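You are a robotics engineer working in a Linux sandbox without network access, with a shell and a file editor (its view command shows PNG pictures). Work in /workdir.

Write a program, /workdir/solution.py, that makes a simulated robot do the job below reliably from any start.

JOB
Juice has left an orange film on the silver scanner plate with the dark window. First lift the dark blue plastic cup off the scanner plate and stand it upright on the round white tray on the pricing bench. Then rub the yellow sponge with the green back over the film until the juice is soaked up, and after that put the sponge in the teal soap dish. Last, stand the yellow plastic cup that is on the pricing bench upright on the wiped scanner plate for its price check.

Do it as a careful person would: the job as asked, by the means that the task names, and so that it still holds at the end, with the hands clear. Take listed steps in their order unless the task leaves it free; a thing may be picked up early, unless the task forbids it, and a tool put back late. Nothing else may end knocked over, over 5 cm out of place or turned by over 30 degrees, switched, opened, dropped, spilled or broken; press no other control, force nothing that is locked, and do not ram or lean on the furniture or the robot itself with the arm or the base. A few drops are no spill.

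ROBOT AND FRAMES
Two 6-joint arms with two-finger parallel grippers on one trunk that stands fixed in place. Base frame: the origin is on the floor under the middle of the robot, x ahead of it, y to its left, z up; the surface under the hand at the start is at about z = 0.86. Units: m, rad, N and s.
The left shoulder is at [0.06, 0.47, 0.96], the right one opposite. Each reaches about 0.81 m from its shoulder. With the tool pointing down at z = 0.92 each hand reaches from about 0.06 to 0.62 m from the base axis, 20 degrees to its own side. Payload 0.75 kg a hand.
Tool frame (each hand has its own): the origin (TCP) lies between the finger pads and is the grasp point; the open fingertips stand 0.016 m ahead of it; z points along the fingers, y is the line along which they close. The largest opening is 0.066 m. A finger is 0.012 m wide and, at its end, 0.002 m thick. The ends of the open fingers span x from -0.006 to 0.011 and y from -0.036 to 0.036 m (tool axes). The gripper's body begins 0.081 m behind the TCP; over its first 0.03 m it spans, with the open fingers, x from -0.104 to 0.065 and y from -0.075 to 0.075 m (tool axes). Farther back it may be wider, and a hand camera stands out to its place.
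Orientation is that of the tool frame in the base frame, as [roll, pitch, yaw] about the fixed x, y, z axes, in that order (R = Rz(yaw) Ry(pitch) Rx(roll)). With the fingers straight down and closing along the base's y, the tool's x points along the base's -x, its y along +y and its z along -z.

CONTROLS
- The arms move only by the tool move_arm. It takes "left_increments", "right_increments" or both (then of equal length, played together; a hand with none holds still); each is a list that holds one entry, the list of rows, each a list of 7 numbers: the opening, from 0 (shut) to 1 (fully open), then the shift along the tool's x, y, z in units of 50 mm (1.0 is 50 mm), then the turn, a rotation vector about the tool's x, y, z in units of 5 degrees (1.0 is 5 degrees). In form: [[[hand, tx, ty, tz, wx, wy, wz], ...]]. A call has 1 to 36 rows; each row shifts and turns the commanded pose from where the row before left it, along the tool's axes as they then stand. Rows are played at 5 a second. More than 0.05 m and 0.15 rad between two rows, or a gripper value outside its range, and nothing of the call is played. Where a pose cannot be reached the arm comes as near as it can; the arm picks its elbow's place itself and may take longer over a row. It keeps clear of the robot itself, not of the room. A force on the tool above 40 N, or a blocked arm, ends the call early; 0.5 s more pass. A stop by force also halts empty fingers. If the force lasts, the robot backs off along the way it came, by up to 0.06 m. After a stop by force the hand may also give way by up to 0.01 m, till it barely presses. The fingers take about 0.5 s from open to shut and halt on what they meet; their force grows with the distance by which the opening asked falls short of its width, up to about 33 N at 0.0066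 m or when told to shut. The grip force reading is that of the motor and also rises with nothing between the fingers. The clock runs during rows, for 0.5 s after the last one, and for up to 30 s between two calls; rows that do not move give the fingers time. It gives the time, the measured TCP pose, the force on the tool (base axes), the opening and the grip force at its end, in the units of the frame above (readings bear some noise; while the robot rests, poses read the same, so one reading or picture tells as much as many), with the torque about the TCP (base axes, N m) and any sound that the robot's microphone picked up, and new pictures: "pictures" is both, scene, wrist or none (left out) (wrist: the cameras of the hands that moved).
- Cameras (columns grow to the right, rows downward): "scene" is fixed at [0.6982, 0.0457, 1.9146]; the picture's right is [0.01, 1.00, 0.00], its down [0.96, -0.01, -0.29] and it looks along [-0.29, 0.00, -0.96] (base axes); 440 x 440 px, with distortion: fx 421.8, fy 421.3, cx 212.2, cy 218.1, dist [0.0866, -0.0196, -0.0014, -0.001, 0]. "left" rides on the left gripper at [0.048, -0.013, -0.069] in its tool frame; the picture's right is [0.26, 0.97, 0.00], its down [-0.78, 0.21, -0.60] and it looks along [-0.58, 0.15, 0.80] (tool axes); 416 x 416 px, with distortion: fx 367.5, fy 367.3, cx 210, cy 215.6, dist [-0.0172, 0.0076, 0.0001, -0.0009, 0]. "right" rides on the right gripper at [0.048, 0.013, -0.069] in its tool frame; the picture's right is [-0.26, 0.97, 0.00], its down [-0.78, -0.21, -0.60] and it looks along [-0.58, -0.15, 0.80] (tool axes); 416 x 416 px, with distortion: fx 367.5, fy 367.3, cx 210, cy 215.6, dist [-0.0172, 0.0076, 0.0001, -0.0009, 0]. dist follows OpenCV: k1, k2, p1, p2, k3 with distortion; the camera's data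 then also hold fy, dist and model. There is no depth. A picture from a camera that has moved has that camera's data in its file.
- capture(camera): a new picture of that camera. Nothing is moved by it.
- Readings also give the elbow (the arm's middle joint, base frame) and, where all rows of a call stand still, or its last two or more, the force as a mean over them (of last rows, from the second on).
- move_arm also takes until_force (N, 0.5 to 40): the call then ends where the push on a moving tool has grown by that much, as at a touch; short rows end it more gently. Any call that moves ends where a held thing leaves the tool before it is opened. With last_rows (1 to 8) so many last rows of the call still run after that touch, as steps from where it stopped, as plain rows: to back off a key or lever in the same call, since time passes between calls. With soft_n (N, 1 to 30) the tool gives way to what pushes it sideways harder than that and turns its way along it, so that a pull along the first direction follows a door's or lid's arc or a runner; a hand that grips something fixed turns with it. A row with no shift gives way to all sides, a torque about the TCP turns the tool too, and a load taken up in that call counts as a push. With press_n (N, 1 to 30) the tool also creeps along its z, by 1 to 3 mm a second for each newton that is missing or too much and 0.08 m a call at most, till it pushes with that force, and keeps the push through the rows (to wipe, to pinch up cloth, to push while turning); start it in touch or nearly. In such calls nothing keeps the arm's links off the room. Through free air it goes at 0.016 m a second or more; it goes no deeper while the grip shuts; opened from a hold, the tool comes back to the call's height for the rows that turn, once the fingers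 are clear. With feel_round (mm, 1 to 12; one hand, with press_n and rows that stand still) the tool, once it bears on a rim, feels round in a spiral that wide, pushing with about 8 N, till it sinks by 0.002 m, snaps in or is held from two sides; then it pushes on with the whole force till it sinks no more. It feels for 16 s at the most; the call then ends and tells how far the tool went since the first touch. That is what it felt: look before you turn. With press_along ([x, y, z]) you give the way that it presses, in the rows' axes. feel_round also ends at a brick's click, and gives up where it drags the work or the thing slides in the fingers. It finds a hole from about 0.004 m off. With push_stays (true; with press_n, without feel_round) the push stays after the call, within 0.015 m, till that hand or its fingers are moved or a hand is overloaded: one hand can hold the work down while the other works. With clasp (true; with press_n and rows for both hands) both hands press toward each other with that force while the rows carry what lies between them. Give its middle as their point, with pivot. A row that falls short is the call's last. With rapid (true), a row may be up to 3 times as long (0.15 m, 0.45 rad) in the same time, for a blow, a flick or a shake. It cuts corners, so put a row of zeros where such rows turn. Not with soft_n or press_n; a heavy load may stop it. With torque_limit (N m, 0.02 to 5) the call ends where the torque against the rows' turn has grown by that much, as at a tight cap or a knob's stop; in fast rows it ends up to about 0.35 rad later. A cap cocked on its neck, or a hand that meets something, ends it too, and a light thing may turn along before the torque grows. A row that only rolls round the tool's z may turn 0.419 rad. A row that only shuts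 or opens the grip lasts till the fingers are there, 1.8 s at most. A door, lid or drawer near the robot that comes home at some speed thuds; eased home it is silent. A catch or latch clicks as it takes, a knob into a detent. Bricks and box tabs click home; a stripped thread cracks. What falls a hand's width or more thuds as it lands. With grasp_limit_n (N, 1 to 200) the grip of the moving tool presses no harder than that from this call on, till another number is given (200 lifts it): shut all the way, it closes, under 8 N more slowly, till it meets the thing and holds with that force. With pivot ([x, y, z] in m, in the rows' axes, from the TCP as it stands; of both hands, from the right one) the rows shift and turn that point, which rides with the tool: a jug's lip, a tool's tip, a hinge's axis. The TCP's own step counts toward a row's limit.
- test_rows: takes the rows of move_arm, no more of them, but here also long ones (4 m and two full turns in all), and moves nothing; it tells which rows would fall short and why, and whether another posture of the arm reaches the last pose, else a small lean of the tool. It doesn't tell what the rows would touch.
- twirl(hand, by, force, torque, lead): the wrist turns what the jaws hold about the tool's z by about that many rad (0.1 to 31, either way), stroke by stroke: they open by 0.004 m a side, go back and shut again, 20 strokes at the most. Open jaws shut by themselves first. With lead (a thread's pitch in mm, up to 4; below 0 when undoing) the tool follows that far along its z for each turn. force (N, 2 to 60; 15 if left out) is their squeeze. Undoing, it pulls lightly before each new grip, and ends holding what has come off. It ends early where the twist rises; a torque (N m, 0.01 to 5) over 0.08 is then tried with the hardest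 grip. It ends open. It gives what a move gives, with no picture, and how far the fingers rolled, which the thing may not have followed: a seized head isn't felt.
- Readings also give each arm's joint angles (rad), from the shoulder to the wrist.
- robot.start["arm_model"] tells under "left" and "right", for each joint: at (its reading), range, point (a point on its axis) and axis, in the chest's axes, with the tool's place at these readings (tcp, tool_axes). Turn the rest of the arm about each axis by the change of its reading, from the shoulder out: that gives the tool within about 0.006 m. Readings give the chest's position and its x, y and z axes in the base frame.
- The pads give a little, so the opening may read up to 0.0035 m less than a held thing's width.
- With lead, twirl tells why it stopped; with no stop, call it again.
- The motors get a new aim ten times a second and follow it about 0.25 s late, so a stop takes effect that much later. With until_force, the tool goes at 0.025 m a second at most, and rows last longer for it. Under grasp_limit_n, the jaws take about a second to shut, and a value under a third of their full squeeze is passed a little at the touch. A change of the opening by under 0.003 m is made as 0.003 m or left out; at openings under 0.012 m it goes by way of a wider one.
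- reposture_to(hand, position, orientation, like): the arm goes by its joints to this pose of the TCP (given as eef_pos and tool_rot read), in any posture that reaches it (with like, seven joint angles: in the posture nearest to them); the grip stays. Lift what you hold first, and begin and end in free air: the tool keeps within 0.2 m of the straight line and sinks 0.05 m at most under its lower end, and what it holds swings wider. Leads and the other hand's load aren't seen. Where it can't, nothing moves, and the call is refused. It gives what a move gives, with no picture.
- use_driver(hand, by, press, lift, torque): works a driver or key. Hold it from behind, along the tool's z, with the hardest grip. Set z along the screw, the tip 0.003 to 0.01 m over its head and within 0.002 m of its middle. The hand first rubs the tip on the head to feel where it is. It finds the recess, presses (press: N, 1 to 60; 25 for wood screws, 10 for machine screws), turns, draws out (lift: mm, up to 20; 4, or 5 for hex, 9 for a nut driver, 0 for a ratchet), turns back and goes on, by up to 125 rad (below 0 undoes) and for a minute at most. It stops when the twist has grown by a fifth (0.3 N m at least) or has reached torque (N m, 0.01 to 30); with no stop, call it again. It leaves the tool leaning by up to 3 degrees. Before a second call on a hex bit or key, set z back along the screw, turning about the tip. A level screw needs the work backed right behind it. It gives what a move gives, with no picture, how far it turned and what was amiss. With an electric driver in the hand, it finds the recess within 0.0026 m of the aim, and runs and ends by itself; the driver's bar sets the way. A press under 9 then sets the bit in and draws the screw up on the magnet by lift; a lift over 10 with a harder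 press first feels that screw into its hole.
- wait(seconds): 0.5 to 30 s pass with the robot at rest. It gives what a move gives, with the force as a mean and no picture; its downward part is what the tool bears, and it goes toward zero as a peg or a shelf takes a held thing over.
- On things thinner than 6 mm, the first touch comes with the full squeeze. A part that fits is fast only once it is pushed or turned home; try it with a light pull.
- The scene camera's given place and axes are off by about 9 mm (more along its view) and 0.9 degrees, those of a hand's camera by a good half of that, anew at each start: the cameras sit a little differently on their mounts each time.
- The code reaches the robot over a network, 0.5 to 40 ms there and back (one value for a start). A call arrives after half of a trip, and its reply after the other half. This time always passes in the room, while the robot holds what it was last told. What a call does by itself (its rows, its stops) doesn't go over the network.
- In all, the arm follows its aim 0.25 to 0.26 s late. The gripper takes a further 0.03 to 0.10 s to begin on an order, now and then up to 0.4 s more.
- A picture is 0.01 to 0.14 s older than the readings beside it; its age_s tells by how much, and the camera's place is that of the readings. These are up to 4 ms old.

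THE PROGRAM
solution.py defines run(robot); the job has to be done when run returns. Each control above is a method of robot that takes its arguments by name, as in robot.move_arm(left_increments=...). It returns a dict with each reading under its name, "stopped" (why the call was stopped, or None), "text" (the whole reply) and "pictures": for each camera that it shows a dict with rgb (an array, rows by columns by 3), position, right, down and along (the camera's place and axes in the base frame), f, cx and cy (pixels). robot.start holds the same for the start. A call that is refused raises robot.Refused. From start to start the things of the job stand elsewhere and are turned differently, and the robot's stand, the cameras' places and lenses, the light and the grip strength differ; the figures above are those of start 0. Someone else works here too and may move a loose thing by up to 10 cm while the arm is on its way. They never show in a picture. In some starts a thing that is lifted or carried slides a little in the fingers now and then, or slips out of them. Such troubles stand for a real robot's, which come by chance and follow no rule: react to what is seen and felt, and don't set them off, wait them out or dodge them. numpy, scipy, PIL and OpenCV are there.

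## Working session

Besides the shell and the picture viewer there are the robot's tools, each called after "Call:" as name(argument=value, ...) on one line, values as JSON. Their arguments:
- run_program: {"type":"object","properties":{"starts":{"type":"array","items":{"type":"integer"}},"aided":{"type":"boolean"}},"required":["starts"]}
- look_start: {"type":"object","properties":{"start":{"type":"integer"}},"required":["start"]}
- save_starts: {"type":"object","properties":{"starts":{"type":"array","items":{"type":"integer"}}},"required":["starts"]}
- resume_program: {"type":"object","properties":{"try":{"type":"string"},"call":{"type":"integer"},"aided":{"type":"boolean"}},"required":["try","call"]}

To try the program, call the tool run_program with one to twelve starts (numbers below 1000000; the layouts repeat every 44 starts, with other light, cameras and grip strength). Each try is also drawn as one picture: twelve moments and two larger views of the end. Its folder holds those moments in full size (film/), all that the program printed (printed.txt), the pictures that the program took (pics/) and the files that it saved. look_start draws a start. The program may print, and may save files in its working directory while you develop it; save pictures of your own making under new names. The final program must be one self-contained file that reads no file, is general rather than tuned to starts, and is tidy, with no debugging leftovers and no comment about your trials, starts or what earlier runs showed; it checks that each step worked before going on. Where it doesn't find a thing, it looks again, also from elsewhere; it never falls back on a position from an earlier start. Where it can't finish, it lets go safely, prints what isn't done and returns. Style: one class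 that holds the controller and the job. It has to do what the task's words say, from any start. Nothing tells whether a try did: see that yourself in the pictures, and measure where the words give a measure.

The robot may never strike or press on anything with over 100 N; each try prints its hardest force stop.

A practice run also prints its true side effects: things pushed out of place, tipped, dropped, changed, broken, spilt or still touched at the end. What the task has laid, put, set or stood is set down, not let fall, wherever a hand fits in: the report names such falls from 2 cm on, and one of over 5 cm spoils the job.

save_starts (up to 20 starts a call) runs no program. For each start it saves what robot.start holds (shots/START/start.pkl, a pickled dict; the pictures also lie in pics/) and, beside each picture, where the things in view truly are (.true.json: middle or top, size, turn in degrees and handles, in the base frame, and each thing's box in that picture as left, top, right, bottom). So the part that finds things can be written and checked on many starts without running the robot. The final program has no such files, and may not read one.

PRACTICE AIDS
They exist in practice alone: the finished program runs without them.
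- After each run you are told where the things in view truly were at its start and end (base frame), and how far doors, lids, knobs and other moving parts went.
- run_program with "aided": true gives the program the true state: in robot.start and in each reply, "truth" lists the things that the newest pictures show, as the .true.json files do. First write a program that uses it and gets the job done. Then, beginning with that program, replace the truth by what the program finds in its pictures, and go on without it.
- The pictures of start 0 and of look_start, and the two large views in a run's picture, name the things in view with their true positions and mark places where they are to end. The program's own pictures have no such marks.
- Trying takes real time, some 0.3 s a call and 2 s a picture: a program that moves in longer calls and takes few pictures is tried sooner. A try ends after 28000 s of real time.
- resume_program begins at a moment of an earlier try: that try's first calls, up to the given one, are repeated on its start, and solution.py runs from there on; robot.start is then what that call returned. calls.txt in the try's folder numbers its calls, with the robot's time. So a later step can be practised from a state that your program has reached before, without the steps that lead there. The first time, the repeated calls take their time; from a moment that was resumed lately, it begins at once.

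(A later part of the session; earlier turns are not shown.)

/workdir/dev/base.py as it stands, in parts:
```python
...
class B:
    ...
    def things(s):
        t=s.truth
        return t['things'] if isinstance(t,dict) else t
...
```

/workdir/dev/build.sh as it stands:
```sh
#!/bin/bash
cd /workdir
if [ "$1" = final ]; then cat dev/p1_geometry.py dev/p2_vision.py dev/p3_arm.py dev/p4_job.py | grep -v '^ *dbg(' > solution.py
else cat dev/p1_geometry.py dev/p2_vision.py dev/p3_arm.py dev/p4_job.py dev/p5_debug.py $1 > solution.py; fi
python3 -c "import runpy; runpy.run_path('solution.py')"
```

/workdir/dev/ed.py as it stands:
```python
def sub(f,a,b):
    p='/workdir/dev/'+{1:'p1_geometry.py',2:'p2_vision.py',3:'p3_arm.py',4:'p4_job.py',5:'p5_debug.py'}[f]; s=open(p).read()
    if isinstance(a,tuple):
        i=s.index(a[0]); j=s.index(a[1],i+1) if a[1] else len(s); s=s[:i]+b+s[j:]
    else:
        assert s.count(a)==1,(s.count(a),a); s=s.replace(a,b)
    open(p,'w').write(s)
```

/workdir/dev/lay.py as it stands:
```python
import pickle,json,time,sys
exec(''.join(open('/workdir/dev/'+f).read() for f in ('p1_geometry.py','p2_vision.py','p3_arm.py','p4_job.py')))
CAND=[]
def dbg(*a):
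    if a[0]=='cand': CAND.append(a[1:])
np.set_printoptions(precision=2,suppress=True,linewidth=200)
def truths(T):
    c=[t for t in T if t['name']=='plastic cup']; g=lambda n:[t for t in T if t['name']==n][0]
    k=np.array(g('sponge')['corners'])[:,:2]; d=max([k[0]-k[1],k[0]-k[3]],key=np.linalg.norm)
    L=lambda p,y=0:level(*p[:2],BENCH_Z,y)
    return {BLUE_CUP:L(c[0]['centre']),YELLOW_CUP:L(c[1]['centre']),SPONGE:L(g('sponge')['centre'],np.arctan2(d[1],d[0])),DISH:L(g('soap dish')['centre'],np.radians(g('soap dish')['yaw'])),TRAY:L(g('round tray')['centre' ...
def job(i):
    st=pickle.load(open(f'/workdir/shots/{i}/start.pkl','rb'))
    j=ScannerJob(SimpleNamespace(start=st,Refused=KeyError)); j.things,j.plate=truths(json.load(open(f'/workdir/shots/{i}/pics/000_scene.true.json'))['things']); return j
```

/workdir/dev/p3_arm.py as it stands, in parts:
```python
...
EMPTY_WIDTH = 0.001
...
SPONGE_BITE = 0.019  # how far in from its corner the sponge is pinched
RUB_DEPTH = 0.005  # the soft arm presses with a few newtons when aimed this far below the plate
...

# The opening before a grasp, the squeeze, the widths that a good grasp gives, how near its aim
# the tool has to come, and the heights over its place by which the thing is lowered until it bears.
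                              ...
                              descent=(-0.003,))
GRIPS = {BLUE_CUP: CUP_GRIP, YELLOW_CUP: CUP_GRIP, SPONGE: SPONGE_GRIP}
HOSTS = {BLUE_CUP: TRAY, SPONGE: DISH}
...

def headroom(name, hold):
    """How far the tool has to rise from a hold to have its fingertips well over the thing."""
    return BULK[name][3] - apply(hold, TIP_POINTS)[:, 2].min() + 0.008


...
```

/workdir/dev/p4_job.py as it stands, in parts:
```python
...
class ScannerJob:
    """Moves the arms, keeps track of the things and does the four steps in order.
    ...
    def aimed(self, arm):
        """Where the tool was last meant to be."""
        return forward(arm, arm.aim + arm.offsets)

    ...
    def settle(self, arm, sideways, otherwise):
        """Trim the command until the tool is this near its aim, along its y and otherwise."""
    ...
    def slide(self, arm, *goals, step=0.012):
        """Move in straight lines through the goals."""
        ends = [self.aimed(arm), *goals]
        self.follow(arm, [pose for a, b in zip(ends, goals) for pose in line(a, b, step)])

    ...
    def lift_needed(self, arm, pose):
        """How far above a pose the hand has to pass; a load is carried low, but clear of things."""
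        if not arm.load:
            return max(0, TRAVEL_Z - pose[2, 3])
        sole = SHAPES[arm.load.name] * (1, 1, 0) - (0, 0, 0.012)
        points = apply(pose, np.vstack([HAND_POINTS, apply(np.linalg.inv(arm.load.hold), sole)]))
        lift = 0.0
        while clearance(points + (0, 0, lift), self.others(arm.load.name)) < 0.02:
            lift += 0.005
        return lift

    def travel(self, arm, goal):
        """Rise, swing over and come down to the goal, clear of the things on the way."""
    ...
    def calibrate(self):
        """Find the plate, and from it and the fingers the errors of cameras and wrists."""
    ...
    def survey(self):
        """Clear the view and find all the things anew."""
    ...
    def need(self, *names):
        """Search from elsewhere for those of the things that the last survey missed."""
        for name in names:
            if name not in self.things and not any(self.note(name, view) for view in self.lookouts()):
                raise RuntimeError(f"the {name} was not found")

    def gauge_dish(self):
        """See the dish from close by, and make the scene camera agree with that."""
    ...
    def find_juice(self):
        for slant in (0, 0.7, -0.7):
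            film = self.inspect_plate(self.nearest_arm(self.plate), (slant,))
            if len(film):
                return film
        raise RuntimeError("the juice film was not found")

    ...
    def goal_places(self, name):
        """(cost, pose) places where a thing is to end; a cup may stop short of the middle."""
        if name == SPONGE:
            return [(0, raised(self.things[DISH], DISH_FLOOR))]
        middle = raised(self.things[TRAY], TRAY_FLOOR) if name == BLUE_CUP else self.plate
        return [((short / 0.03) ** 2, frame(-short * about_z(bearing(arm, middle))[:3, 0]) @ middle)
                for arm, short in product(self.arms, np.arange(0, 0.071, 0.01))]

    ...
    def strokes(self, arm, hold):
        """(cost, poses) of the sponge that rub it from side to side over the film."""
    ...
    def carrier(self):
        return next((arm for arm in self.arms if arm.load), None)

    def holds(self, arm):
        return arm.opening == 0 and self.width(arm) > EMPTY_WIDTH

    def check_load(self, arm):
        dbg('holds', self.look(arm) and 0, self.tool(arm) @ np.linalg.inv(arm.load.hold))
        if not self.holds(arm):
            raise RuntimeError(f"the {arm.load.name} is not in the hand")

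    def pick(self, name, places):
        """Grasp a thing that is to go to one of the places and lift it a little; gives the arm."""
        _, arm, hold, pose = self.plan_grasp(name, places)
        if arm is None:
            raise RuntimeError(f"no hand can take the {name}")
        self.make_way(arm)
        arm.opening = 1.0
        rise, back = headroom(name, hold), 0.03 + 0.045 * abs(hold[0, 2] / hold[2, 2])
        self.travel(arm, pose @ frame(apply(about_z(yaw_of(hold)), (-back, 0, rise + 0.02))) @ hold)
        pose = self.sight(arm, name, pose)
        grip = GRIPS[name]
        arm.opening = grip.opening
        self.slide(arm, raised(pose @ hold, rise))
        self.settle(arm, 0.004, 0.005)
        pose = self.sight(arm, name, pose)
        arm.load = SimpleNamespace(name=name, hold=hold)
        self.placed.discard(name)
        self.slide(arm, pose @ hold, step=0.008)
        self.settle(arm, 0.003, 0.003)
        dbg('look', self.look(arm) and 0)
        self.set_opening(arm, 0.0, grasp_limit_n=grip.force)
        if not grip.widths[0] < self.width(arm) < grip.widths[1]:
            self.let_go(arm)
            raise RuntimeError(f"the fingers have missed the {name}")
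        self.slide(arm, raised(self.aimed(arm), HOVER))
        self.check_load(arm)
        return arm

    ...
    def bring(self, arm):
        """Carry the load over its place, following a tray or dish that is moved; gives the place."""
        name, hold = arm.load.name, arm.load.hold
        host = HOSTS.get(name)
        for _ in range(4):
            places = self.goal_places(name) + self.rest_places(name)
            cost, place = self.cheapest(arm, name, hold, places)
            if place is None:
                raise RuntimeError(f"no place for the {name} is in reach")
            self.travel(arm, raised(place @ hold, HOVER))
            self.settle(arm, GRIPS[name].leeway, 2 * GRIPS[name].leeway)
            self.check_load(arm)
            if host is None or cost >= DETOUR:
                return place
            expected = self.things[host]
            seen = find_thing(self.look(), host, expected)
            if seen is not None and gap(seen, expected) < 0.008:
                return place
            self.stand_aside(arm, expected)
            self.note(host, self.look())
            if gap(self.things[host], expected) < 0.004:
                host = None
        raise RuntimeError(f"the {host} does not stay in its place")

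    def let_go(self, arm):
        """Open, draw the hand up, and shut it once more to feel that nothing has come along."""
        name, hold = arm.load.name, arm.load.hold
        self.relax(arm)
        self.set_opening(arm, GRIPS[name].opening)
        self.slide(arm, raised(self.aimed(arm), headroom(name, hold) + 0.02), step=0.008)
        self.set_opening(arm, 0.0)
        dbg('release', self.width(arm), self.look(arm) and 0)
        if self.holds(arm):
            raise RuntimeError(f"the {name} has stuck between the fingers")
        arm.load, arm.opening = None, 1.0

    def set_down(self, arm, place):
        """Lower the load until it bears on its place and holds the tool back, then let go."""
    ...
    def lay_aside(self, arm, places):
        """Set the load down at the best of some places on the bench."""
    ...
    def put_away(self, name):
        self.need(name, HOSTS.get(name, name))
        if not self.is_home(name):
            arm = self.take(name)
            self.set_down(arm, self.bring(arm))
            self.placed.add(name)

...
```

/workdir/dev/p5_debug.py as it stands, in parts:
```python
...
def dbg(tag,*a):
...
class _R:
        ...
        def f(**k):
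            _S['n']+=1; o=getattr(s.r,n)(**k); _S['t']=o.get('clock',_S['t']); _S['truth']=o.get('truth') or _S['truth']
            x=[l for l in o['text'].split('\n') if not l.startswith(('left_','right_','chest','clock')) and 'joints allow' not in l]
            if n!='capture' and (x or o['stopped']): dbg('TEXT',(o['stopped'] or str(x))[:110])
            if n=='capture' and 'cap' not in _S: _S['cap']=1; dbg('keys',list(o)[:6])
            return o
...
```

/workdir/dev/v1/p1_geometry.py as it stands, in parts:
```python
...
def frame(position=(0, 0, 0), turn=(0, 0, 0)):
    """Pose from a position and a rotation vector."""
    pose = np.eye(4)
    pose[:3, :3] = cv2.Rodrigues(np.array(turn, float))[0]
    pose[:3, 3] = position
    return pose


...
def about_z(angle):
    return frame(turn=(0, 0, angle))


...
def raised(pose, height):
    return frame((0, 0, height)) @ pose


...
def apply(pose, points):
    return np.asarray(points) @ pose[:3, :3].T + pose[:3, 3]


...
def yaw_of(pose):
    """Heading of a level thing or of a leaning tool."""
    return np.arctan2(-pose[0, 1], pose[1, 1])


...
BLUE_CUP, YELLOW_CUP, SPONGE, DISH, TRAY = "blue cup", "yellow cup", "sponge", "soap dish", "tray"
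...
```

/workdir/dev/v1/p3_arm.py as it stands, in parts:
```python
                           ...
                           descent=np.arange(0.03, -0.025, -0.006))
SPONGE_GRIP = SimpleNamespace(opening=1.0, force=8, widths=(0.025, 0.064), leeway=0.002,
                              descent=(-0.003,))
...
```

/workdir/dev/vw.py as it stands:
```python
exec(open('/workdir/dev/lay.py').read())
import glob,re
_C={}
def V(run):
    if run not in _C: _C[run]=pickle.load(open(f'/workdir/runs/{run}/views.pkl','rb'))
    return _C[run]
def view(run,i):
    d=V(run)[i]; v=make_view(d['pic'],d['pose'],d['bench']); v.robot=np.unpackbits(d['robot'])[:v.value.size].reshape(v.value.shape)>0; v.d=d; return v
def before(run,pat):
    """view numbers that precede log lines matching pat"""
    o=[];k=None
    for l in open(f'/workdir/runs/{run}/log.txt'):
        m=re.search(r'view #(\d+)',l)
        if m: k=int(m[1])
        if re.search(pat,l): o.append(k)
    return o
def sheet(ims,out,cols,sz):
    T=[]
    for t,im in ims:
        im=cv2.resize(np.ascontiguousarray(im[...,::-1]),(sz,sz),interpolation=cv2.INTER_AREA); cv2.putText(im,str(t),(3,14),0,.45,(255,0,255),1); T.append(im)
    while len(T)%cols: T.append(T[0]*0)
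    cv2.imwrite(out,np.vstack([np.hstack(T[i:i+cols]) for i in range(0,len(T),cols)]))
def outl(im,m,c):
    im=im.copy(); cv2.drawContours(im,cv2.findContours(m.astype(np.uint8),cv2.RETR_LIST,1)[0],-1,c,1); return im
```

View /tmp/a16.png

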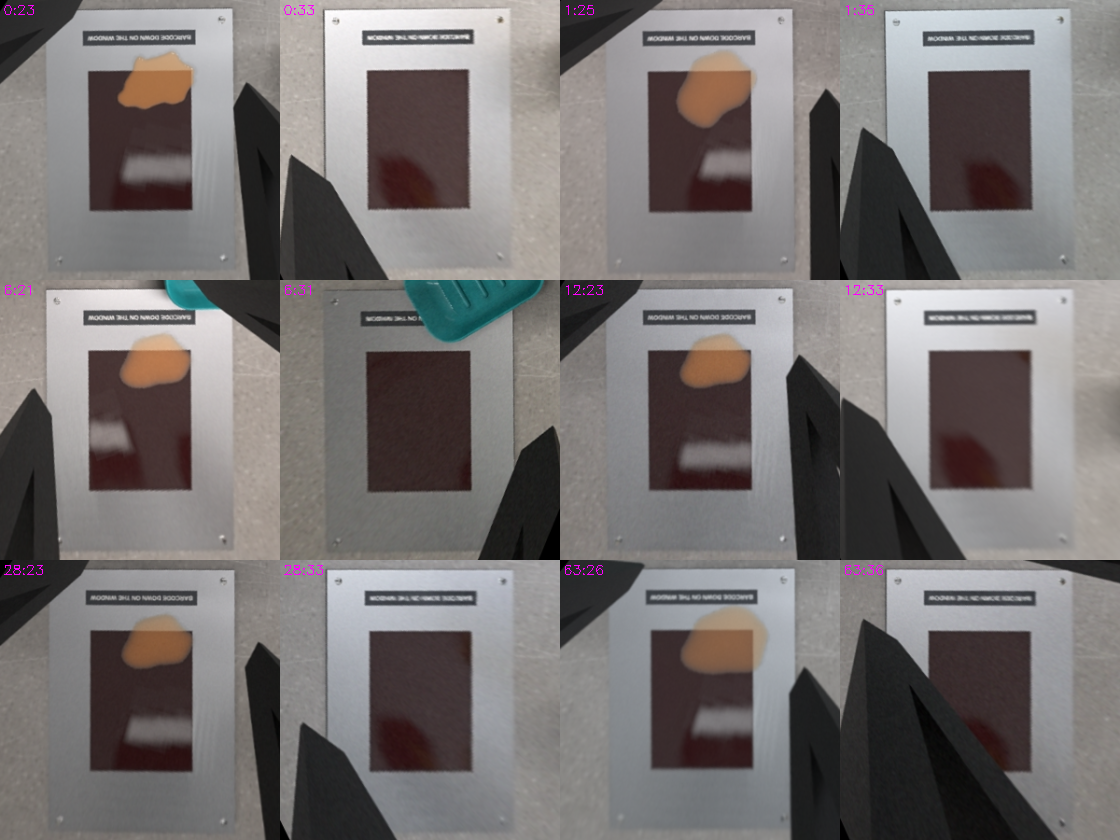

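```bash
cd /workdir && python3 - <<'E'
import pickle,numpy as np
for s in (0,1,6,12,28,63):
    V=pickle.load(open(f'runs/018_start{s}/views.pkl','rb')); old=None;o=[]
    for i,v in enumerate(V):
        for t in v['truth']:
            if t['name']=='soap dish':
                c=(round(t['centre'][0]*1e3),round(t['centre'][1]*1e3),t['yaw'])
                if c!=old: o.append(f"#{i}/c{v['call']}{c}"); old=c
    print(s,*o)
E
for s in 12 28 63; do echo == $s; awk '/STEP put/,/release/' runs/018_start$s/log.txt | cut -c1-150; done
```

```text
0 #0/c4(316, 335, -158.0) #37/c120(315, 337, -159.0)
1 #0/c5(410, 239, -98.0) #39/c126(408, 239, -100.0)
6 #0/c4(484, 28, -89.0) #27/c88(505, 20, -60.0) #28/c92(501, 25, -60.0) #40/c122(502, 26, -59.0)
12 #0/c4(381, 425, 31.0) #37/c114(373, 428, 27.0)
28 #0/c4(372, 401, -118.0) #37/c116(368, 408, -115.0)
63 #0/c5(418, 156, -71.0) #40/c125(412, 156, -65.0)
== 12
104 261s STEP put the sponge in the soap dish
105 265s follow l 17 (336 423 938 y-14) e[-0.2 -0.9 -1.6] r0.1 F[1 -2 7] w16.4/5
106 265s view #34 left sp(382 425 921 top945 y31)
106 265s holds 0 (377 424 909 y31)
107 265s view #35 scene sp(381 425 921 top945 y31)
107 265s find soap dish [0.99] (378 428 860 y32)
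108 268s follow l 7 (337 424 900 y-14) e[0.6 -0.3 -0.8] r0.2 F[1 0 7] w15.2/5
109 268s view #36 left sp(382 425 888 top906 y32)
109 268s lags [-1.0] 0
111 270s open l 0.9 (338 423 900 y-14) e[0.6 -0.4 0.1] r0.2 F[-6 1 -1] w59.4/0
112 272s follow l 7 (338 424 947 y-13) e[0.1 0.1 -1.9] r0.7 F[2 1 -11] w59.4/0
113 276s open l 0.0 (338 424 949 y-14) e[1.1 -0.0 -0.4] r0.3 F[5 -3 -5] w0.0/1
114 276s view #37 left sp(373 429 890 top912 y27) so(373 428 872 t0)
114 276s release 0 0
== 28
105 248s STEP put the sponge in the soap dish
107 258s follow l 39 (369 442 940 y-73) e[-0.3 -0.8 -0.2] r0.4 F[0 -1 8] w15.9/4
108 258s view #34 left sp(371 399 925 top946 y61)
108 258s holds 0 (370 401 911 y-118)
109 258s view #35 scene 
109 258s find soap dish [0.74 0.75 0.74 0.49] (370 404 860 y61)
110 260s follow l 6 (369 443 901 y-72) e[-1.3 -0.0 -0.4] r0.4 F[1 -1 7] w15.9/5
111 260s view #36 left sp(372 400 890 top907 y61)
111 260s lags [-0.0] 0
113 262s open l 0.9 (369 442 901 y-73) e[0.6 -0.2 0.0] r0.2 F[-1 -1 0] w58.8/0
114 264s follow l 7 (369 443 947 y-73) e[-0.3 -0.3 -2.8] r0.4 F[2 -1 -11] w58.8/0
115 268s open l 0.0 (369 444 950 y-72) e[-0.7 0.3 0.3] r0.4 F[0 0 -7] w0.0/5
116 268s view #37 left sp(366 407 891 top912 y63) so(368 408 872 t0)
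116 268s release 0 0
== 63
114 290s STEP put the sponge in the soap dish
115 294s follow l 17 (398 187 939 y-26) e[0.9 2.9 -1.8] r0.2 F[2 -1 7] w15.7/5
116 295s settle l 0 (396 184 939 y-26) e[0.2 -0.1 -1.6] r0.5 F[8 -7 -2] w15.7/5
117 295s view #37 left sp(417 153 926 top944 y-73)
117 295s holds 0 (428 157 909 y-71)
118 295s view #38 scene 
118 295s find soap dish [0.93] (426 159 860 y-71)
119 297s follow l 6 (394 184 900 y-26) e[-0.6 -1.2 -1.5] r0.3 F[2 -2 8] w14.3/6
120 297s view #39 left sp(417 153 892 top912 y-73)
120 297s lags [-2.0] 0
122 300s open l 0.9 (396 185 901 y-26) e[0.8 1.7 0.5] r0.2 F[-2 1 0] w59.5/0
123 302s follow l 7 (396 184 947 y-26) e[1.5 0.9 -2.4] r0.5 F[-1 1 -10] w59.8/0
124 306s open l 0.0 (397 182 951 y-26) e[3.1 0.3 1.4] r0.3 F[8 -7 -3] w0.0/26
125 306s view #40 left sp(413 154 891 top912 y-68) so(412 156 872 t0)
125 306s release 0 0
```

```bash
cd /workdir && python3 - <<'E'
exec(open('dev/ed.py').read())
sub(3,('# The opening before a grasp','GRIPS = {'),'''# The opening before a grasp, the squeeze, the widths that a good grasp gives, how far the thing
# may hang down in it, and the heights over its place by which it is lowered until it bears.
CUP_GRIP = SimpleNamespace(opening=0.5, force=18, widths=(EMPTY_WIDTH, 0.02), droop=0.012,
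                           descent=np.arange(0.03, -0.025, -0.006))
SPONGE_GRIP = SimpleNamespace(opening=0.9, force=8, widths=(0.003, 0.045), droop=0.03,
                              descent=(0.003,))
''')
sub(4,"- (0, 0, 0.012)","- (0, 0, GRIPS[arm.load.name].droop)")
sub(4,"self.settle(arm, GRIPS[name].leeway, 2 * GRIPS[name].leeway)","self.settle(arm, 0.003, 0.005)")
E
cat > dev/x7.py <<'E'

def _exp(self):
    self.calibrate(); self.survey()
    for _ in range(4):
        try: self.put_away(BLUE_CUP); break
        except RuntimeError:
            if self.carrier() and not self.holds(self.carrier()): self.let_go(self.carrier())
            if not self.carrier(): self.survey()
    self.survey(); self.film=self.find_juice(); self.gauge_dish()
    for k in range(9):
        SPONGE_GRIP.force=(8,14,24)[k%3]
        try:
            if self.carrier() and not self.holds(self.carrier()): self.let_go(self.carrier())
            dbg('STEP','soak F%d'%SPONGE_GRIP.force)
            if not self.carrier():
                self.survey(); self.need(SPONGE,DISH); arm=self.pick(SPONGE,self.goal_places(SPONGE))
            hold=arm.load.hold; _,poses=self.strokes(arm,hold)
            if poses:
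                self.travel(arm, raised(poses[0] @ hold, 0.025)); self.check_load(arm)
                self.slide(arm, *(raised(pose @ hold, -RUB_DEPTH) for pose in poses))
                self.slide(arm, raised(poses[-1] @ hold, 0.03)); self.check_load(arm)
            self.set_down(arm,self.bring(arm))
        except RuntimeError as e: dbg('TROUBLE',str(e))
    self.survey()
ScannerJob.run=_exp
E
cat > dev/spw.py <<'E'
import sys,glob,re
for d in sorted(glob.glob(f'/workdir/runs/{sys.argv[1]}_*'),key=lambda d:int(d.split('start')[1])):
    o=[];on=False;w=None;sp=None;so=so0=None
    for l in open(d+'/log.txt'):
        m=re.search(r'so\((-?\d+) (-?\d+) (\d+) t',l)
        if m: so=list(map(int,m.groups()))
        if 'STEP' in l:
            on='soak' in l or 'sponge' in l
            if 'soak' in l: o.append('\n  '+l.split()[-1]); so0=so; first=True
        if not on: continue
        if 'plan' in l and first: o.append(l.split()[3][0]+l.split()[4]); first=False
        if 'TROUBLE' in l: o.append('!'+l.split('TROUBLE')[1].strip()[:40])
        m=re.search(r' w(-?[\d.]+)/',l)
        if m: w=float(m[1])
        m=re.search(r'sp\((-?\d+) (-?\d+) (\d+) top(\d+) y(-?\d+)',l)
        if m: sp=list(map(int,m.groups()))
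        if ' open ' in l and ' 0.0 (' in l and w>1: o.append('G%.0f'%w)
        m=re.search(r'holds 0 \((-?\d+) (-?\d+) (\d+) y(-?\d+)',l)
        if m and sp:
            e=list(map(int,m.groups())); o.append('w%.0f(%d,%d,%d y%d)'%(w,sp[0]-e[0],sp[1]-e[1],sp[2]-e[2]-16,(sp[4]-e[3]+90)%180-90))
        if ' release ' in l and sp: o.append('=> off(%d,%d) z%d/%d dish(%d,%d)'%(sp[0]-so[0],sp[1]-so[1],sp[2],sp[3],so[0]-so0[0],so[1]-so0[1]))
    print(d.split('start')[1],' '.join(o))
E
dev/build.sh dev/x7.py
```

```text
(no output)
```

Call:
run_program(starts=[6,1,12,20], aided=true)

```text
start 6: the program ran to its end; ended at 520 s after 160 calls; force stops 0; side effects: none; picture: runs/019_start6/film.png
truly, at the start (base frame, m): plastic cup middle [0.577, -0.113, 0.912], turned 67.0 degrees; round tray middle [0.393, -0.357, 0.876], turned 91.0 degrees; sponge middle [0.366, -0.021, 0.876]; soap dish middle [0.484, 0.028, 0.873], turned -89.0 degrees; plastic cup middle [0.532, 0.213, 0.91], turned 99.0 degrees; scanner plate top [0.66, -0.05, 0.862], turned -90.0 degrees; promotion sticker middle [0.538, -0.615, 0.861], turned -94.0 degrees; backing card middle [0.54, -0.58, 0.86], turned -94.0 degrees; promotion sticker middle [0.542, -0.545, 0.861], turned -94.0 degrees; tea towel middle [0.593, -0.9, 0.863], its own corners [[0.473, -1.063, 0.861], [0.478, -1.061, 0.863], [0.477, -1.054, 0.864], [0.478, -1.05, 0.866]], 27% lying open
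truly, at the end (base frame, m): plastic cup middle [0.405, -0.36, 0.913], turned 14.0 degrees; round tray middle [0.393, -0.357, 0.876], turned 91.0 degrees; sponge middle [0.482, 0.027, 0.891]; soap dish middle [0.484, 0.028, 0.873], turned -89.0 degrees; plastic cup middle [0.532, 0.213, 0.91], turned 99.0 degrees; scanner plate top [0.66, -0.05, 0.862], turned -90.0 degrees; promotion sticker middle [0.538, -0.615, 0.861], turned -94.0 degrees; backing card middle [0.54, -0.58, 0.86], turned -94.0 degrees; promotion sticker middle [0.542, -0.545, 0.861], turned -94.0 degrees
truly, parts that move: print key slides from 0 (shut) to 3 (open) mm: -0 at the start, -0 to -0 on the way, -0 at the end; printer lid turns from 0 (shut) to 95 (open) degrees: -0 at the start, -0 to -0 on the way, -0 at the end; clear key slides from 0 (shut) to 3 (open) mm: -0 at the start, -0 to -0 on the way, -0 at the end; price checker switch turns from -12 (shut) to 12 (open) degrees: 12 at the start, 12 to 12 on the way, 12 at the end; barcode scanner trigger turns from 0 (shut) to 12 (open) degrees: -0 at the start, -0 to -0 on the way, -0 at the end

start 1: the program ran to its end; ended at 501 s after 161 calls; force stops 0; side effects: none; picture: runs/019_start1/film.png
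truly, at the start (base frame, m): plastic cup middle [0.555, -0.016, 0.912], turned -91.0 degrees; round tray middle [0.325, -0.292, 0.876], turned 17.0 degrees; sponge middle [0.321, 0.027, 0.876]; soap dish middle [0.41, 0.239, 0.872], turned -98.0 degrees; plastic cup middle [0.547, 0.273, 0.91], turned 56.0 degrees; scanner plate top [0.66, 0.05, 0.862], turned -90.0 degrees
truly, at the end (base frame, m): plastic cup middle [0.338, -0.283, 0.913], turned -99.0 degrees; round tray middle [0.328, -0.291, 0.876], turned 17.0 degrees; sponge middle [0.409, 0.238, 0.89]; soap dish middle [0.41, 0.239, 0.872], turned -98.0 degrees; plastic cup middle [0.547, 0.273, 0.91], turned 56.0 degrees; scanner plate top [0.66, 0.05, 0.862], turned -90.0 degrees; promotion sticker middle [0.537, -0.515, 0.861], turned -94.0 degrees; backing card middle [0.54, -0.48, 0.86], turned -94.0 degrees; tea towel middle [0.593, -0.8, 0.863], its own corners [[0.473, -0.963, 0.861], [0.478, -0.961, 0.863], [0.477, -0.955, 0.864], [0.477, -0.95, 0.866]], 27% lying open; promotion sticker middle [0.542, -0.445, 0.861], turned -94.0 degrees
truly, parts that move: print key slides from 0 (shut) to 3 (open) mm: -0 at the start, -0 to -0 on the way, -0 at the end; printer lid turns from 0 (shut) to 95 (open) degrees: -0 at the start, -0 to -0 on the way, -0 at the end; clear key slides from 0 (shut) to 3 (open) mm: -0 at the start, -0 to -0 on the way, -0 at the end; price checker switch turns from -12 (shut) to 12 (open) degrees: 12 at the start, 12 to 12 on the way, 12 at the end; barcode scanner trigger turns from 0 (shut) to 12 (open) degrees: -0 at the start, -0 to -0 on the way, -0 at the end

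start 12: the program ran to its end; ended at 731 s after 312 calls; force stops 2, the hardest at 49 N; side effects: none; picture: runs/019_start12/film.png
truly, at the start (base frame, m): plastic cup middle [0.56, 0.09, 0.912], turned -90.0 degrees; round tray middle [0.348, -0.155, 0.876], turned 167.0 degrees; sponge middle [0.262, 0.165, 0.876]; soap dish middle [0.381, 0.425, 0.872], turned 31.0 degrees; plastic cup middle [0.645, 0.353, 0.91], turned 134.0 degrees; scanner plate top [0.66, 0.15, 0.862], turned -90.0 degrees
truly, at the end (base frame, m): plastic cup middle [0.337, -0.152, 0.913], turned -144.0 degrees; round tray middle [0.348, -0.156, 0.876], turned 167.0 degrees; sponge middle [0.429, 0.341, 0.887]; soap dish middle [0.383, 0.404, 0.872], turned 45.0 degrees; plastic cup middle [0.645, 0.353, 0.91], turned 134.0 degrees; scanner plate top [0.66, 0.15, 0.862], turned -90.0 degrees; tea towel middle [0.593, -0.7, 0.863], its own corners [[0.473, -0.863, 0.861], [0.478, -0.861, 0.863], [0.477, -0.855, 0.864], [0.477, -0.85, 0.866]], 27% lying open
truly, parts that move: barcode scanner trigger turns from 0 (shut) to 12 (open) degrees: -0 at the start, -0 to -0 on the way, -0 at the end; price checker switch turns from -12 (shut) to 12 (open) degrees: 12 at the start, 12 to 12 on the way, 12 at the end; clear key slides from 0 (shut) to 3 (open) mm: -0 at the start, -0 to -0 on the way, -0 at the end; print key slides from 0 (shut) to 3 (open) mm: -0 at the start, -0 to -0 on the way, -0 at the end; printer lid turns from 0 (shut) to 95 (open) degrees: -0 at the start, -0 to -0 on the way, -0 at the end; left stock cupboard door turns from 0 (shut) to 108 (open) degrees: 0 at the start, 0 to 0 on the way, 0 at the end

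start 20: the program ran to its end; ended at 771 s after 342 calls; force stops 0; side effects: soap dish was pushed out of place; sponge is still touched; picture: runs/019_start20/film.png
truly, at the start (base frame, m): plastic cup middle [0.573, 0.051, 0.912], turned 172.0 degrees; round tray middle [0.322, -0.151, 0.876], turned -67.0 degrees; sponge middle [0.365, 0.1, 0.876]; soap dish middle [0.374, 0.35, 0.872], turned 112.0 degrees; plastic cup middle [0.643, 0.244, 0.91], turned -170.0 degrees; scanner plate top [0.66, 0.1, 0.862], turned -90.0 degrees; tea towel middle [0.593, -0.75, 0.863], its own corners [[0.473, -0.913, 0.861], [0.478, -0.911, 0.863], [0.477, -0.905, 0.864], [0.477, -0.9, 0.866]], 27% lying open; backing card middle [0.54, -0.43, 0.86], turned -94.0 degrees; promotion sticker middle [0.542, -0.395, 0.861], turned -94.0 degrees; delivery docket middle [0.7, -0.43, 0.86], turned -86.0 degrees
truly, at the end (base frame, m): plastic cup middle [0.32, -0.169, 0.913], turned 167.0 degrees; round tray middle [0.322, -0.151, 0.876], turned -67.0 degrees; sponge middle [0.162, 0.707, 1.03]; soap dish middle [0.419, 0.324, 0.872], turned 118.0 degrees; plastic cup middle [0.643, 0.244, 0.91], turned -170.0 degrees; scanner plate top [0.66, 0.1, 0.862], turned -90.0 degrees; tea towel middle [0.593, -0.75, 0.863], its own corners [[0.473, -0.913, 0.861], [0.478, -0.911, 0.863], [0.477, -0.905, 0.864], [0.477, -0.9, 0.866]], 27% lying open
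truly, parts that move: barcode scanner trigger turns from 0 (shut) to 12 (open) degrees: -0 at the start, -0 to -0 on the way, -0 at the end; price checker switch turns from -12 (shut) to 12 (open) degrees: 12 at the start, 12 to 12 on the way, 12 at the end; print key slides from 0 (shut) to 3 (open) mm: -0 at the start, -0 to -0 on the way, -0 at the end; printer lid turns from 0 (shut) to 95 (open) degrees: -0 at the start, -0 to -0 on the way, -0 at the end; clear key slides from 0 (shut) to 3 (open) mm: -0 at the start, -0 to -0 on the way, -0 at the end
```

```bash
cd /workdir && python3 dev/spw.py 019
```

```text
1 
  F8 l30 G23 w20(0,-1,-4 y-1) w19(0,-1,-5 y-1) w19(1,-1,-5 y-1) w19(2,-2,-6 y-1) => off(-1,-1) z890/912 dish(0,0) 
  F14 l30 !the sponge is no longer where it was 
  F24 l30 !the sponge is no longer where it was 
  F8 l30 !the sponge is no longer where it was 
  F14 l30 !the sponge is no longer where it was 
  F24 l30 !the sponge is no longer where it was 
  F8 l30 !the sponge is no longer where it was 
  F14 l30 !the sponge is no longer where it was 
  F24 l30 !the sponge is no longer where it was
6 
  F8 r35 G24 w23(-4,-1,-7 y0) w23(-5,-2,-8 y0) w23(-5,-3,-9 y0) w23(-4,-4,-9 y0) => off(-2,-1) z891/912 dish(0,0) 
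  F14 r35 !the sponge is no longer where it was 
  F24 r35 !the sponge is no longer where it was 
  F8 r35 !the sponge is no longer where it was 
  F14 r35 !the sponge is no longer where it was 
  F24 r35 !the sponge is no longer where it was 
  F8 r35 !the sponge is no longer where it was 
  F14 r35 !the sponge is no longer where it was 
  F24 r35 !the sponge is no longer where it was
12 
  F8 l15 G17 w15(2,2,-5 y1) w15(1,-1,-7 y0) w15(2,-1,-7 y0) w15(3,1,-8 y0) => off(0,1) z890/908 dish(0,0) 
  F14 l15 !left arm: stopped in row 2 (left hand):  => off(2,1) z890/912 dish(2,0) 
  F24 l15 G5 w5(3,5,-8 y7) w5(2,4,-9 y8) w5(2,0,-7 y4) w5(4,1,-8 y3) => off(2,6) z892/914 dish(-1,-6) 
  F8 l15 G8 w3(17,-8,-9 y-8) w3(10,-13,-10 y-9) !left arm: stopped in row 23 (left hand): => off(228,-259) z878/894 dish(-1,-15) 
  F14 l20 G10 w10(-1,-1,-10 y0) w10(0,-1,-9 y1) w7(0,-1,-8 y1) w7(3,1,-10 y1) w7(4,1,-9 y-1) => off(-1,1) z889/907 dish(0,0) 
  F24 l15 !left arm: stopped in row 2 (left hand):  => off(2,2) z890/912 dish(2,0) 
  F8 l15 G13 w13(7,2,-6 y3) w13(5,-1,-6 y2) w7(7,-5,9 y0) w7(10,1,8 y0) w7(12,0,-2 y-3) => off(6,0) z892/915 dish(0,0) 
  F14 l15 G5 w5(10,-7,-16 y-10) w4(3,-10,-16 y-7) w0(11,13,-26 y17) !the sponge is not in the hand => off(214,-251) z904/947 dish(0,0) 
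  F24 l25 G9 w8(-1,-3,-8 y-6) w8(-3,-2,-8 y-6) w7(-1,-1,-9 y0) w7(1,2,-10 y1) => off(46,-63) z887/915 dish(0,0)
20 
  F8 l20 G26 w26(2,-3,3 y0) w26(1,-3,2 y0) w16(5,-5,3 y-2) w16(6,-6,6 y-1) => off(3,-1) z891/913 dish(0,0) 
  F14 l20 G3 w3(4,-6,-27 y2) w0(-38,78,5 y-23) !the sponge is not in the hand => off(121,-171) z913/964 dish(45,-26) 
  F24 !the sponge was not found 
  F8 !the sponge was not found 
  F14 !the sponge was not found 
  F24 !the sponge was not found 
  F8 !the sponge was not found 
  F14 !the sponge was not found 
  F24 !the sponge was not found
```

```bash
cd /workdir && grep -B4 'no longer' runs/019_start1/log.txt | sed -n 1,12p | cut -c1-150; grep -B4 'no longer' runs/019_start6/log.txt | sed -n 1,6p | cut -c1-150; grep -B8 -A6 'not in the hand' runs/019_start20/log.txt | cut -c1-150; python3 - <<'E'
exec(open('dev/vw.py').read())
ims=[]
for r,pat in (('019_start1','sponge is no longer'),('019_start6','sponge is no longer')):
    i=before(r,pat)[0]; v=view(r,i); ims.append((f'{r[-2:]}:{i}',outl(v.d['pic']['rgb'],v.masks[SPONGE],(255,0,0))))
r='019_start20'; i=before(r,'not in the hand')[0]
for k in range(i-3,i+3): ims.append((k,view(r,k).d['pic']['rgb']))
sheet(ims,'/tmp/a17.png',4,300)
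E
```

```text
      plan [2.14 sponge left 30 1.08 1.06]
115 285s follow l 64 (342 175 953 y38) e[0.3 -0.5 -1.2] r0.4 F[1 -2 6] w65.8/0
116 285s view #37 left 
116 285s find sponge [0.6 0.4 0.66 0.66] (421 255 861 y89)
116 285s TROUBLE the sponge is no longer where it was
--
      plan [2.14 sponge left 30 1.08 1.06]
121 314s follow l 64 (341 177 954 y37) e[0.7 -0.4 -0.2] r0.3 F[0 -2 6] w65.8/0
122 314s view #39 left 
122 314s find sponge [0.62 0.4 0.66 0.66] (423 255 861 y89)
122 314s TROUBLE the sponge is no longer where it was
--
      plan [1.38 sponge right 35 1.06 0.325]
114 323s follow r 58 (430 -52 955 y50) e[0.7 -0.4 0.7] r0.4 F[2 1 5] w65.8/0
115 323s view #37 right 
115 323s find sponge [0.53 0.5 0.65 0.65] (511 49 859 y98)
115 323s TROUBLE the sponge is no longer where it was
--
118 263s look 0
119 267s open l 0.0 (332 375 909 y-21) e[2.2 -2.0 -2.7] r0.3 F[0 2 1] w3.2/24
120 268s follow l 3 (331 376 945 y-21) e[1.6 -1.3 -2.3] r0.4 F[2 -2 -10] w3.0/12
121 268s view #41 left sp(369 346 904 top935 y-64)
121 268s holds 0 (365 352 915 y-66)
123 276s follow l 36 (526 117 912 y-18) e[2.4 -0.1 -4.1] r0.4 F[-15 13 -2] w0.0/26
124 276s view #42 left sp(524 172 904 top949 y-86) so(419 324 872 t0)
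124 276s holds 0 (562 94 883 y-63)
124 276s TROUBLE the sponge is not in the hand
126 278s open l 0.9 (527 115 914 y-18) e[1.0 -1.8 1.8] r0.2 F[-8 5 1] w59.0/0
127 281s follow l 7 (529 115 958 y-17) e[2.5 -0.9 -3.5] r0.5 F[1 -1 -8] w59.0/0
128 284s open l 0.0 (529 114 964 y-18) e[3.4 -1.6 2.4] r0.3 F[6 -4 0] w0.0/5
129 284s view #43 left sp(540 153 913 top964 y43)
129 284s release 0 0
129 284s STEP soak F24
```

View /tmp/a17.png

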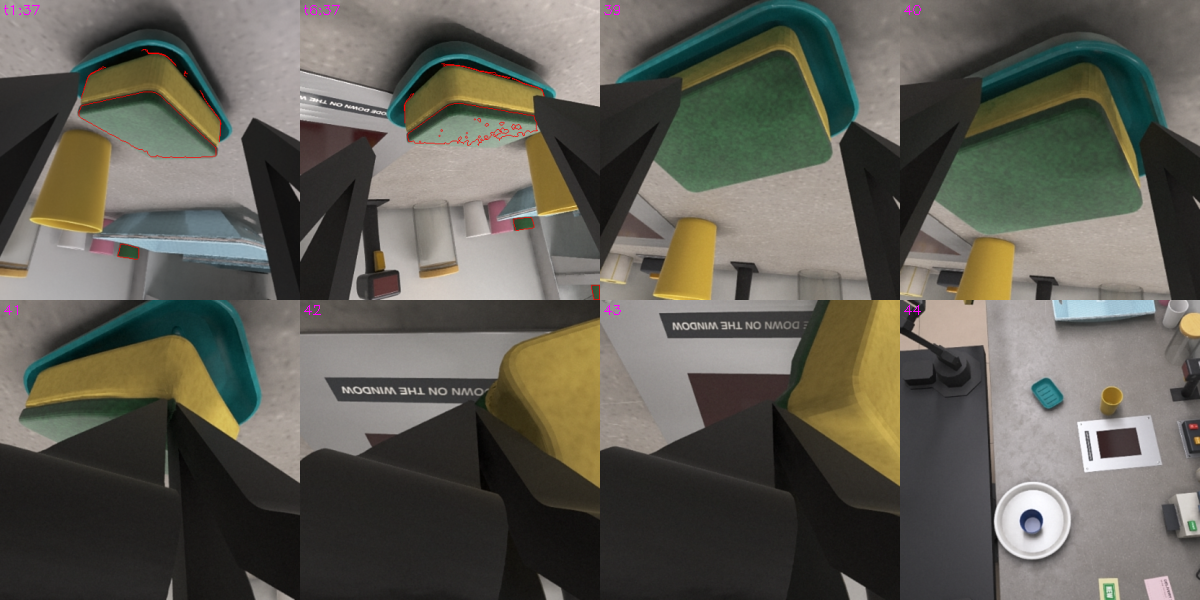

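```bash
cd /workdir && python3 - <<'E'
exec(open('dev/ed.py').read())
sub(3,"SPONGE_GRIP = SimpleNamespace(opening=0.9,","SPONGE_GRIP = SimpleNamespace(opening=1.0,")
sub(3,"def headroom(",'''def backed(tool, distance):
    """A tool pose drawn back level, against the way that its fingers lean."""
    return frame(-distance * about_z(yaw_of(tool))[:3, 0]) @ tool


def headroom(''')
sub(4,"self.travel(arm, pose @ frame(apply(about_z(yaw_of(hold)), (-back, 0, rise + 0.02))) @ hold)","self.travel(arm, raised(backed(pose @ hold, back), rise + 0.02))")
sub(4,"        self.slide(arm, raised(pose @ hold, rise))\n","        self.slide(arm, raised(backed(pose @ hold, grip.run_in), rise))\n")
sub(4,"        self.slide(arm, pose @ hold, step=0.008)\n","        self.slide(arm, backed(pose @ hold, grip.run_in), pose @ hold, step=0.008)\n")
sub(4,"        self.slide(arm, raised(self.aimed(arm), headroom(name, hold) + 0.02), step=0.008)\n","        free = backed(self.aimed(arm), GRIPS[name].run_in)\n        self.slide(arm, free, raised(free, headroom(name, hold) + 0.02), step=0.008)\n")
sub(3,"droop=0.012,","droop=0.012, run_in=0.0,")
sub(3,"droop=0.03,","droop=0.03, run_in=0.012,")
E
cat > dev/x8.py <<'E'

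def _exp(self):
    global SPONGE_BITE
    self.calibrate(); self.survey()
    for _ in range(4):
        try: self.put_away(BLUE_CUP); break
        except RuntimeError:
            if self.carrier() and not self.holds(self.carrier()): self.let_go(self.carrier())
            if not self.carrier(): self.survey()
    self.survey(); self.film=self.find_juice(); home=self.things[SPONGE]
    for k in range(12):
        SPONGE_GRIP.force,SPONGE_BITE=((8,.019),(8,.026),(5,.019),(5,.026))[k%4]
        try:
            if self.carrier() and not self.holds(self.carrier()): self.let_go(self.carrier())
            dbg('STEP','soak F%dB%d'%(SPONGE_GRIP.force,SPONGE_BITE*1e3))
            if not self.carrier():
                self.survey(); self.need(SPONGE,DISH); arm=self.pick(SPONGE,[(0,home)])
            hold=arm.load.hold; _,poses=self.strokes(arm,hold)
            if poses:
                self.travel(arm, raised(poses[0] @ hold, 0.025)); self.check_load(arm)
                self.slide(arm, *(raised(pose @ hold, -RUB_DEPTH) for pose in poses))
                self.slide(arm, raised(poses[-1] @ hold, 0.03))
            self.lay_aside(arm,[(0,home)])
        except RuntimeError as e:
            dbg('TROUBLE',str(e))
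            if 'not found' in str(e): return
ScannerJob.run=_exp
E
sed -i "s/o.append('=> off(%d,%d) z%d\/%d dish(%d,%d)'%(sp\[0\]-so\[0\],sp\[1\]-so\[1\],sp\[2\],sp\[3\],so\[0\]-so0\[0\],so\[1\]-so0\[1\]))/o.append(('=> off(%d,%d)'%(sp[0]-so[0],sp[1]-so[1]) if sp[2]>880 else '')+(' z%d\/%d'%(sp[2],sp[3]) if sp[3]>893 else '')+(' dish(%d,%d)'%(so[0]-so0[0],so[1]-so0[1]) if so!=so0 else ''))/" dev/spw.py
dev/build.sh dev/x8.py
```

```text
(no output)
```

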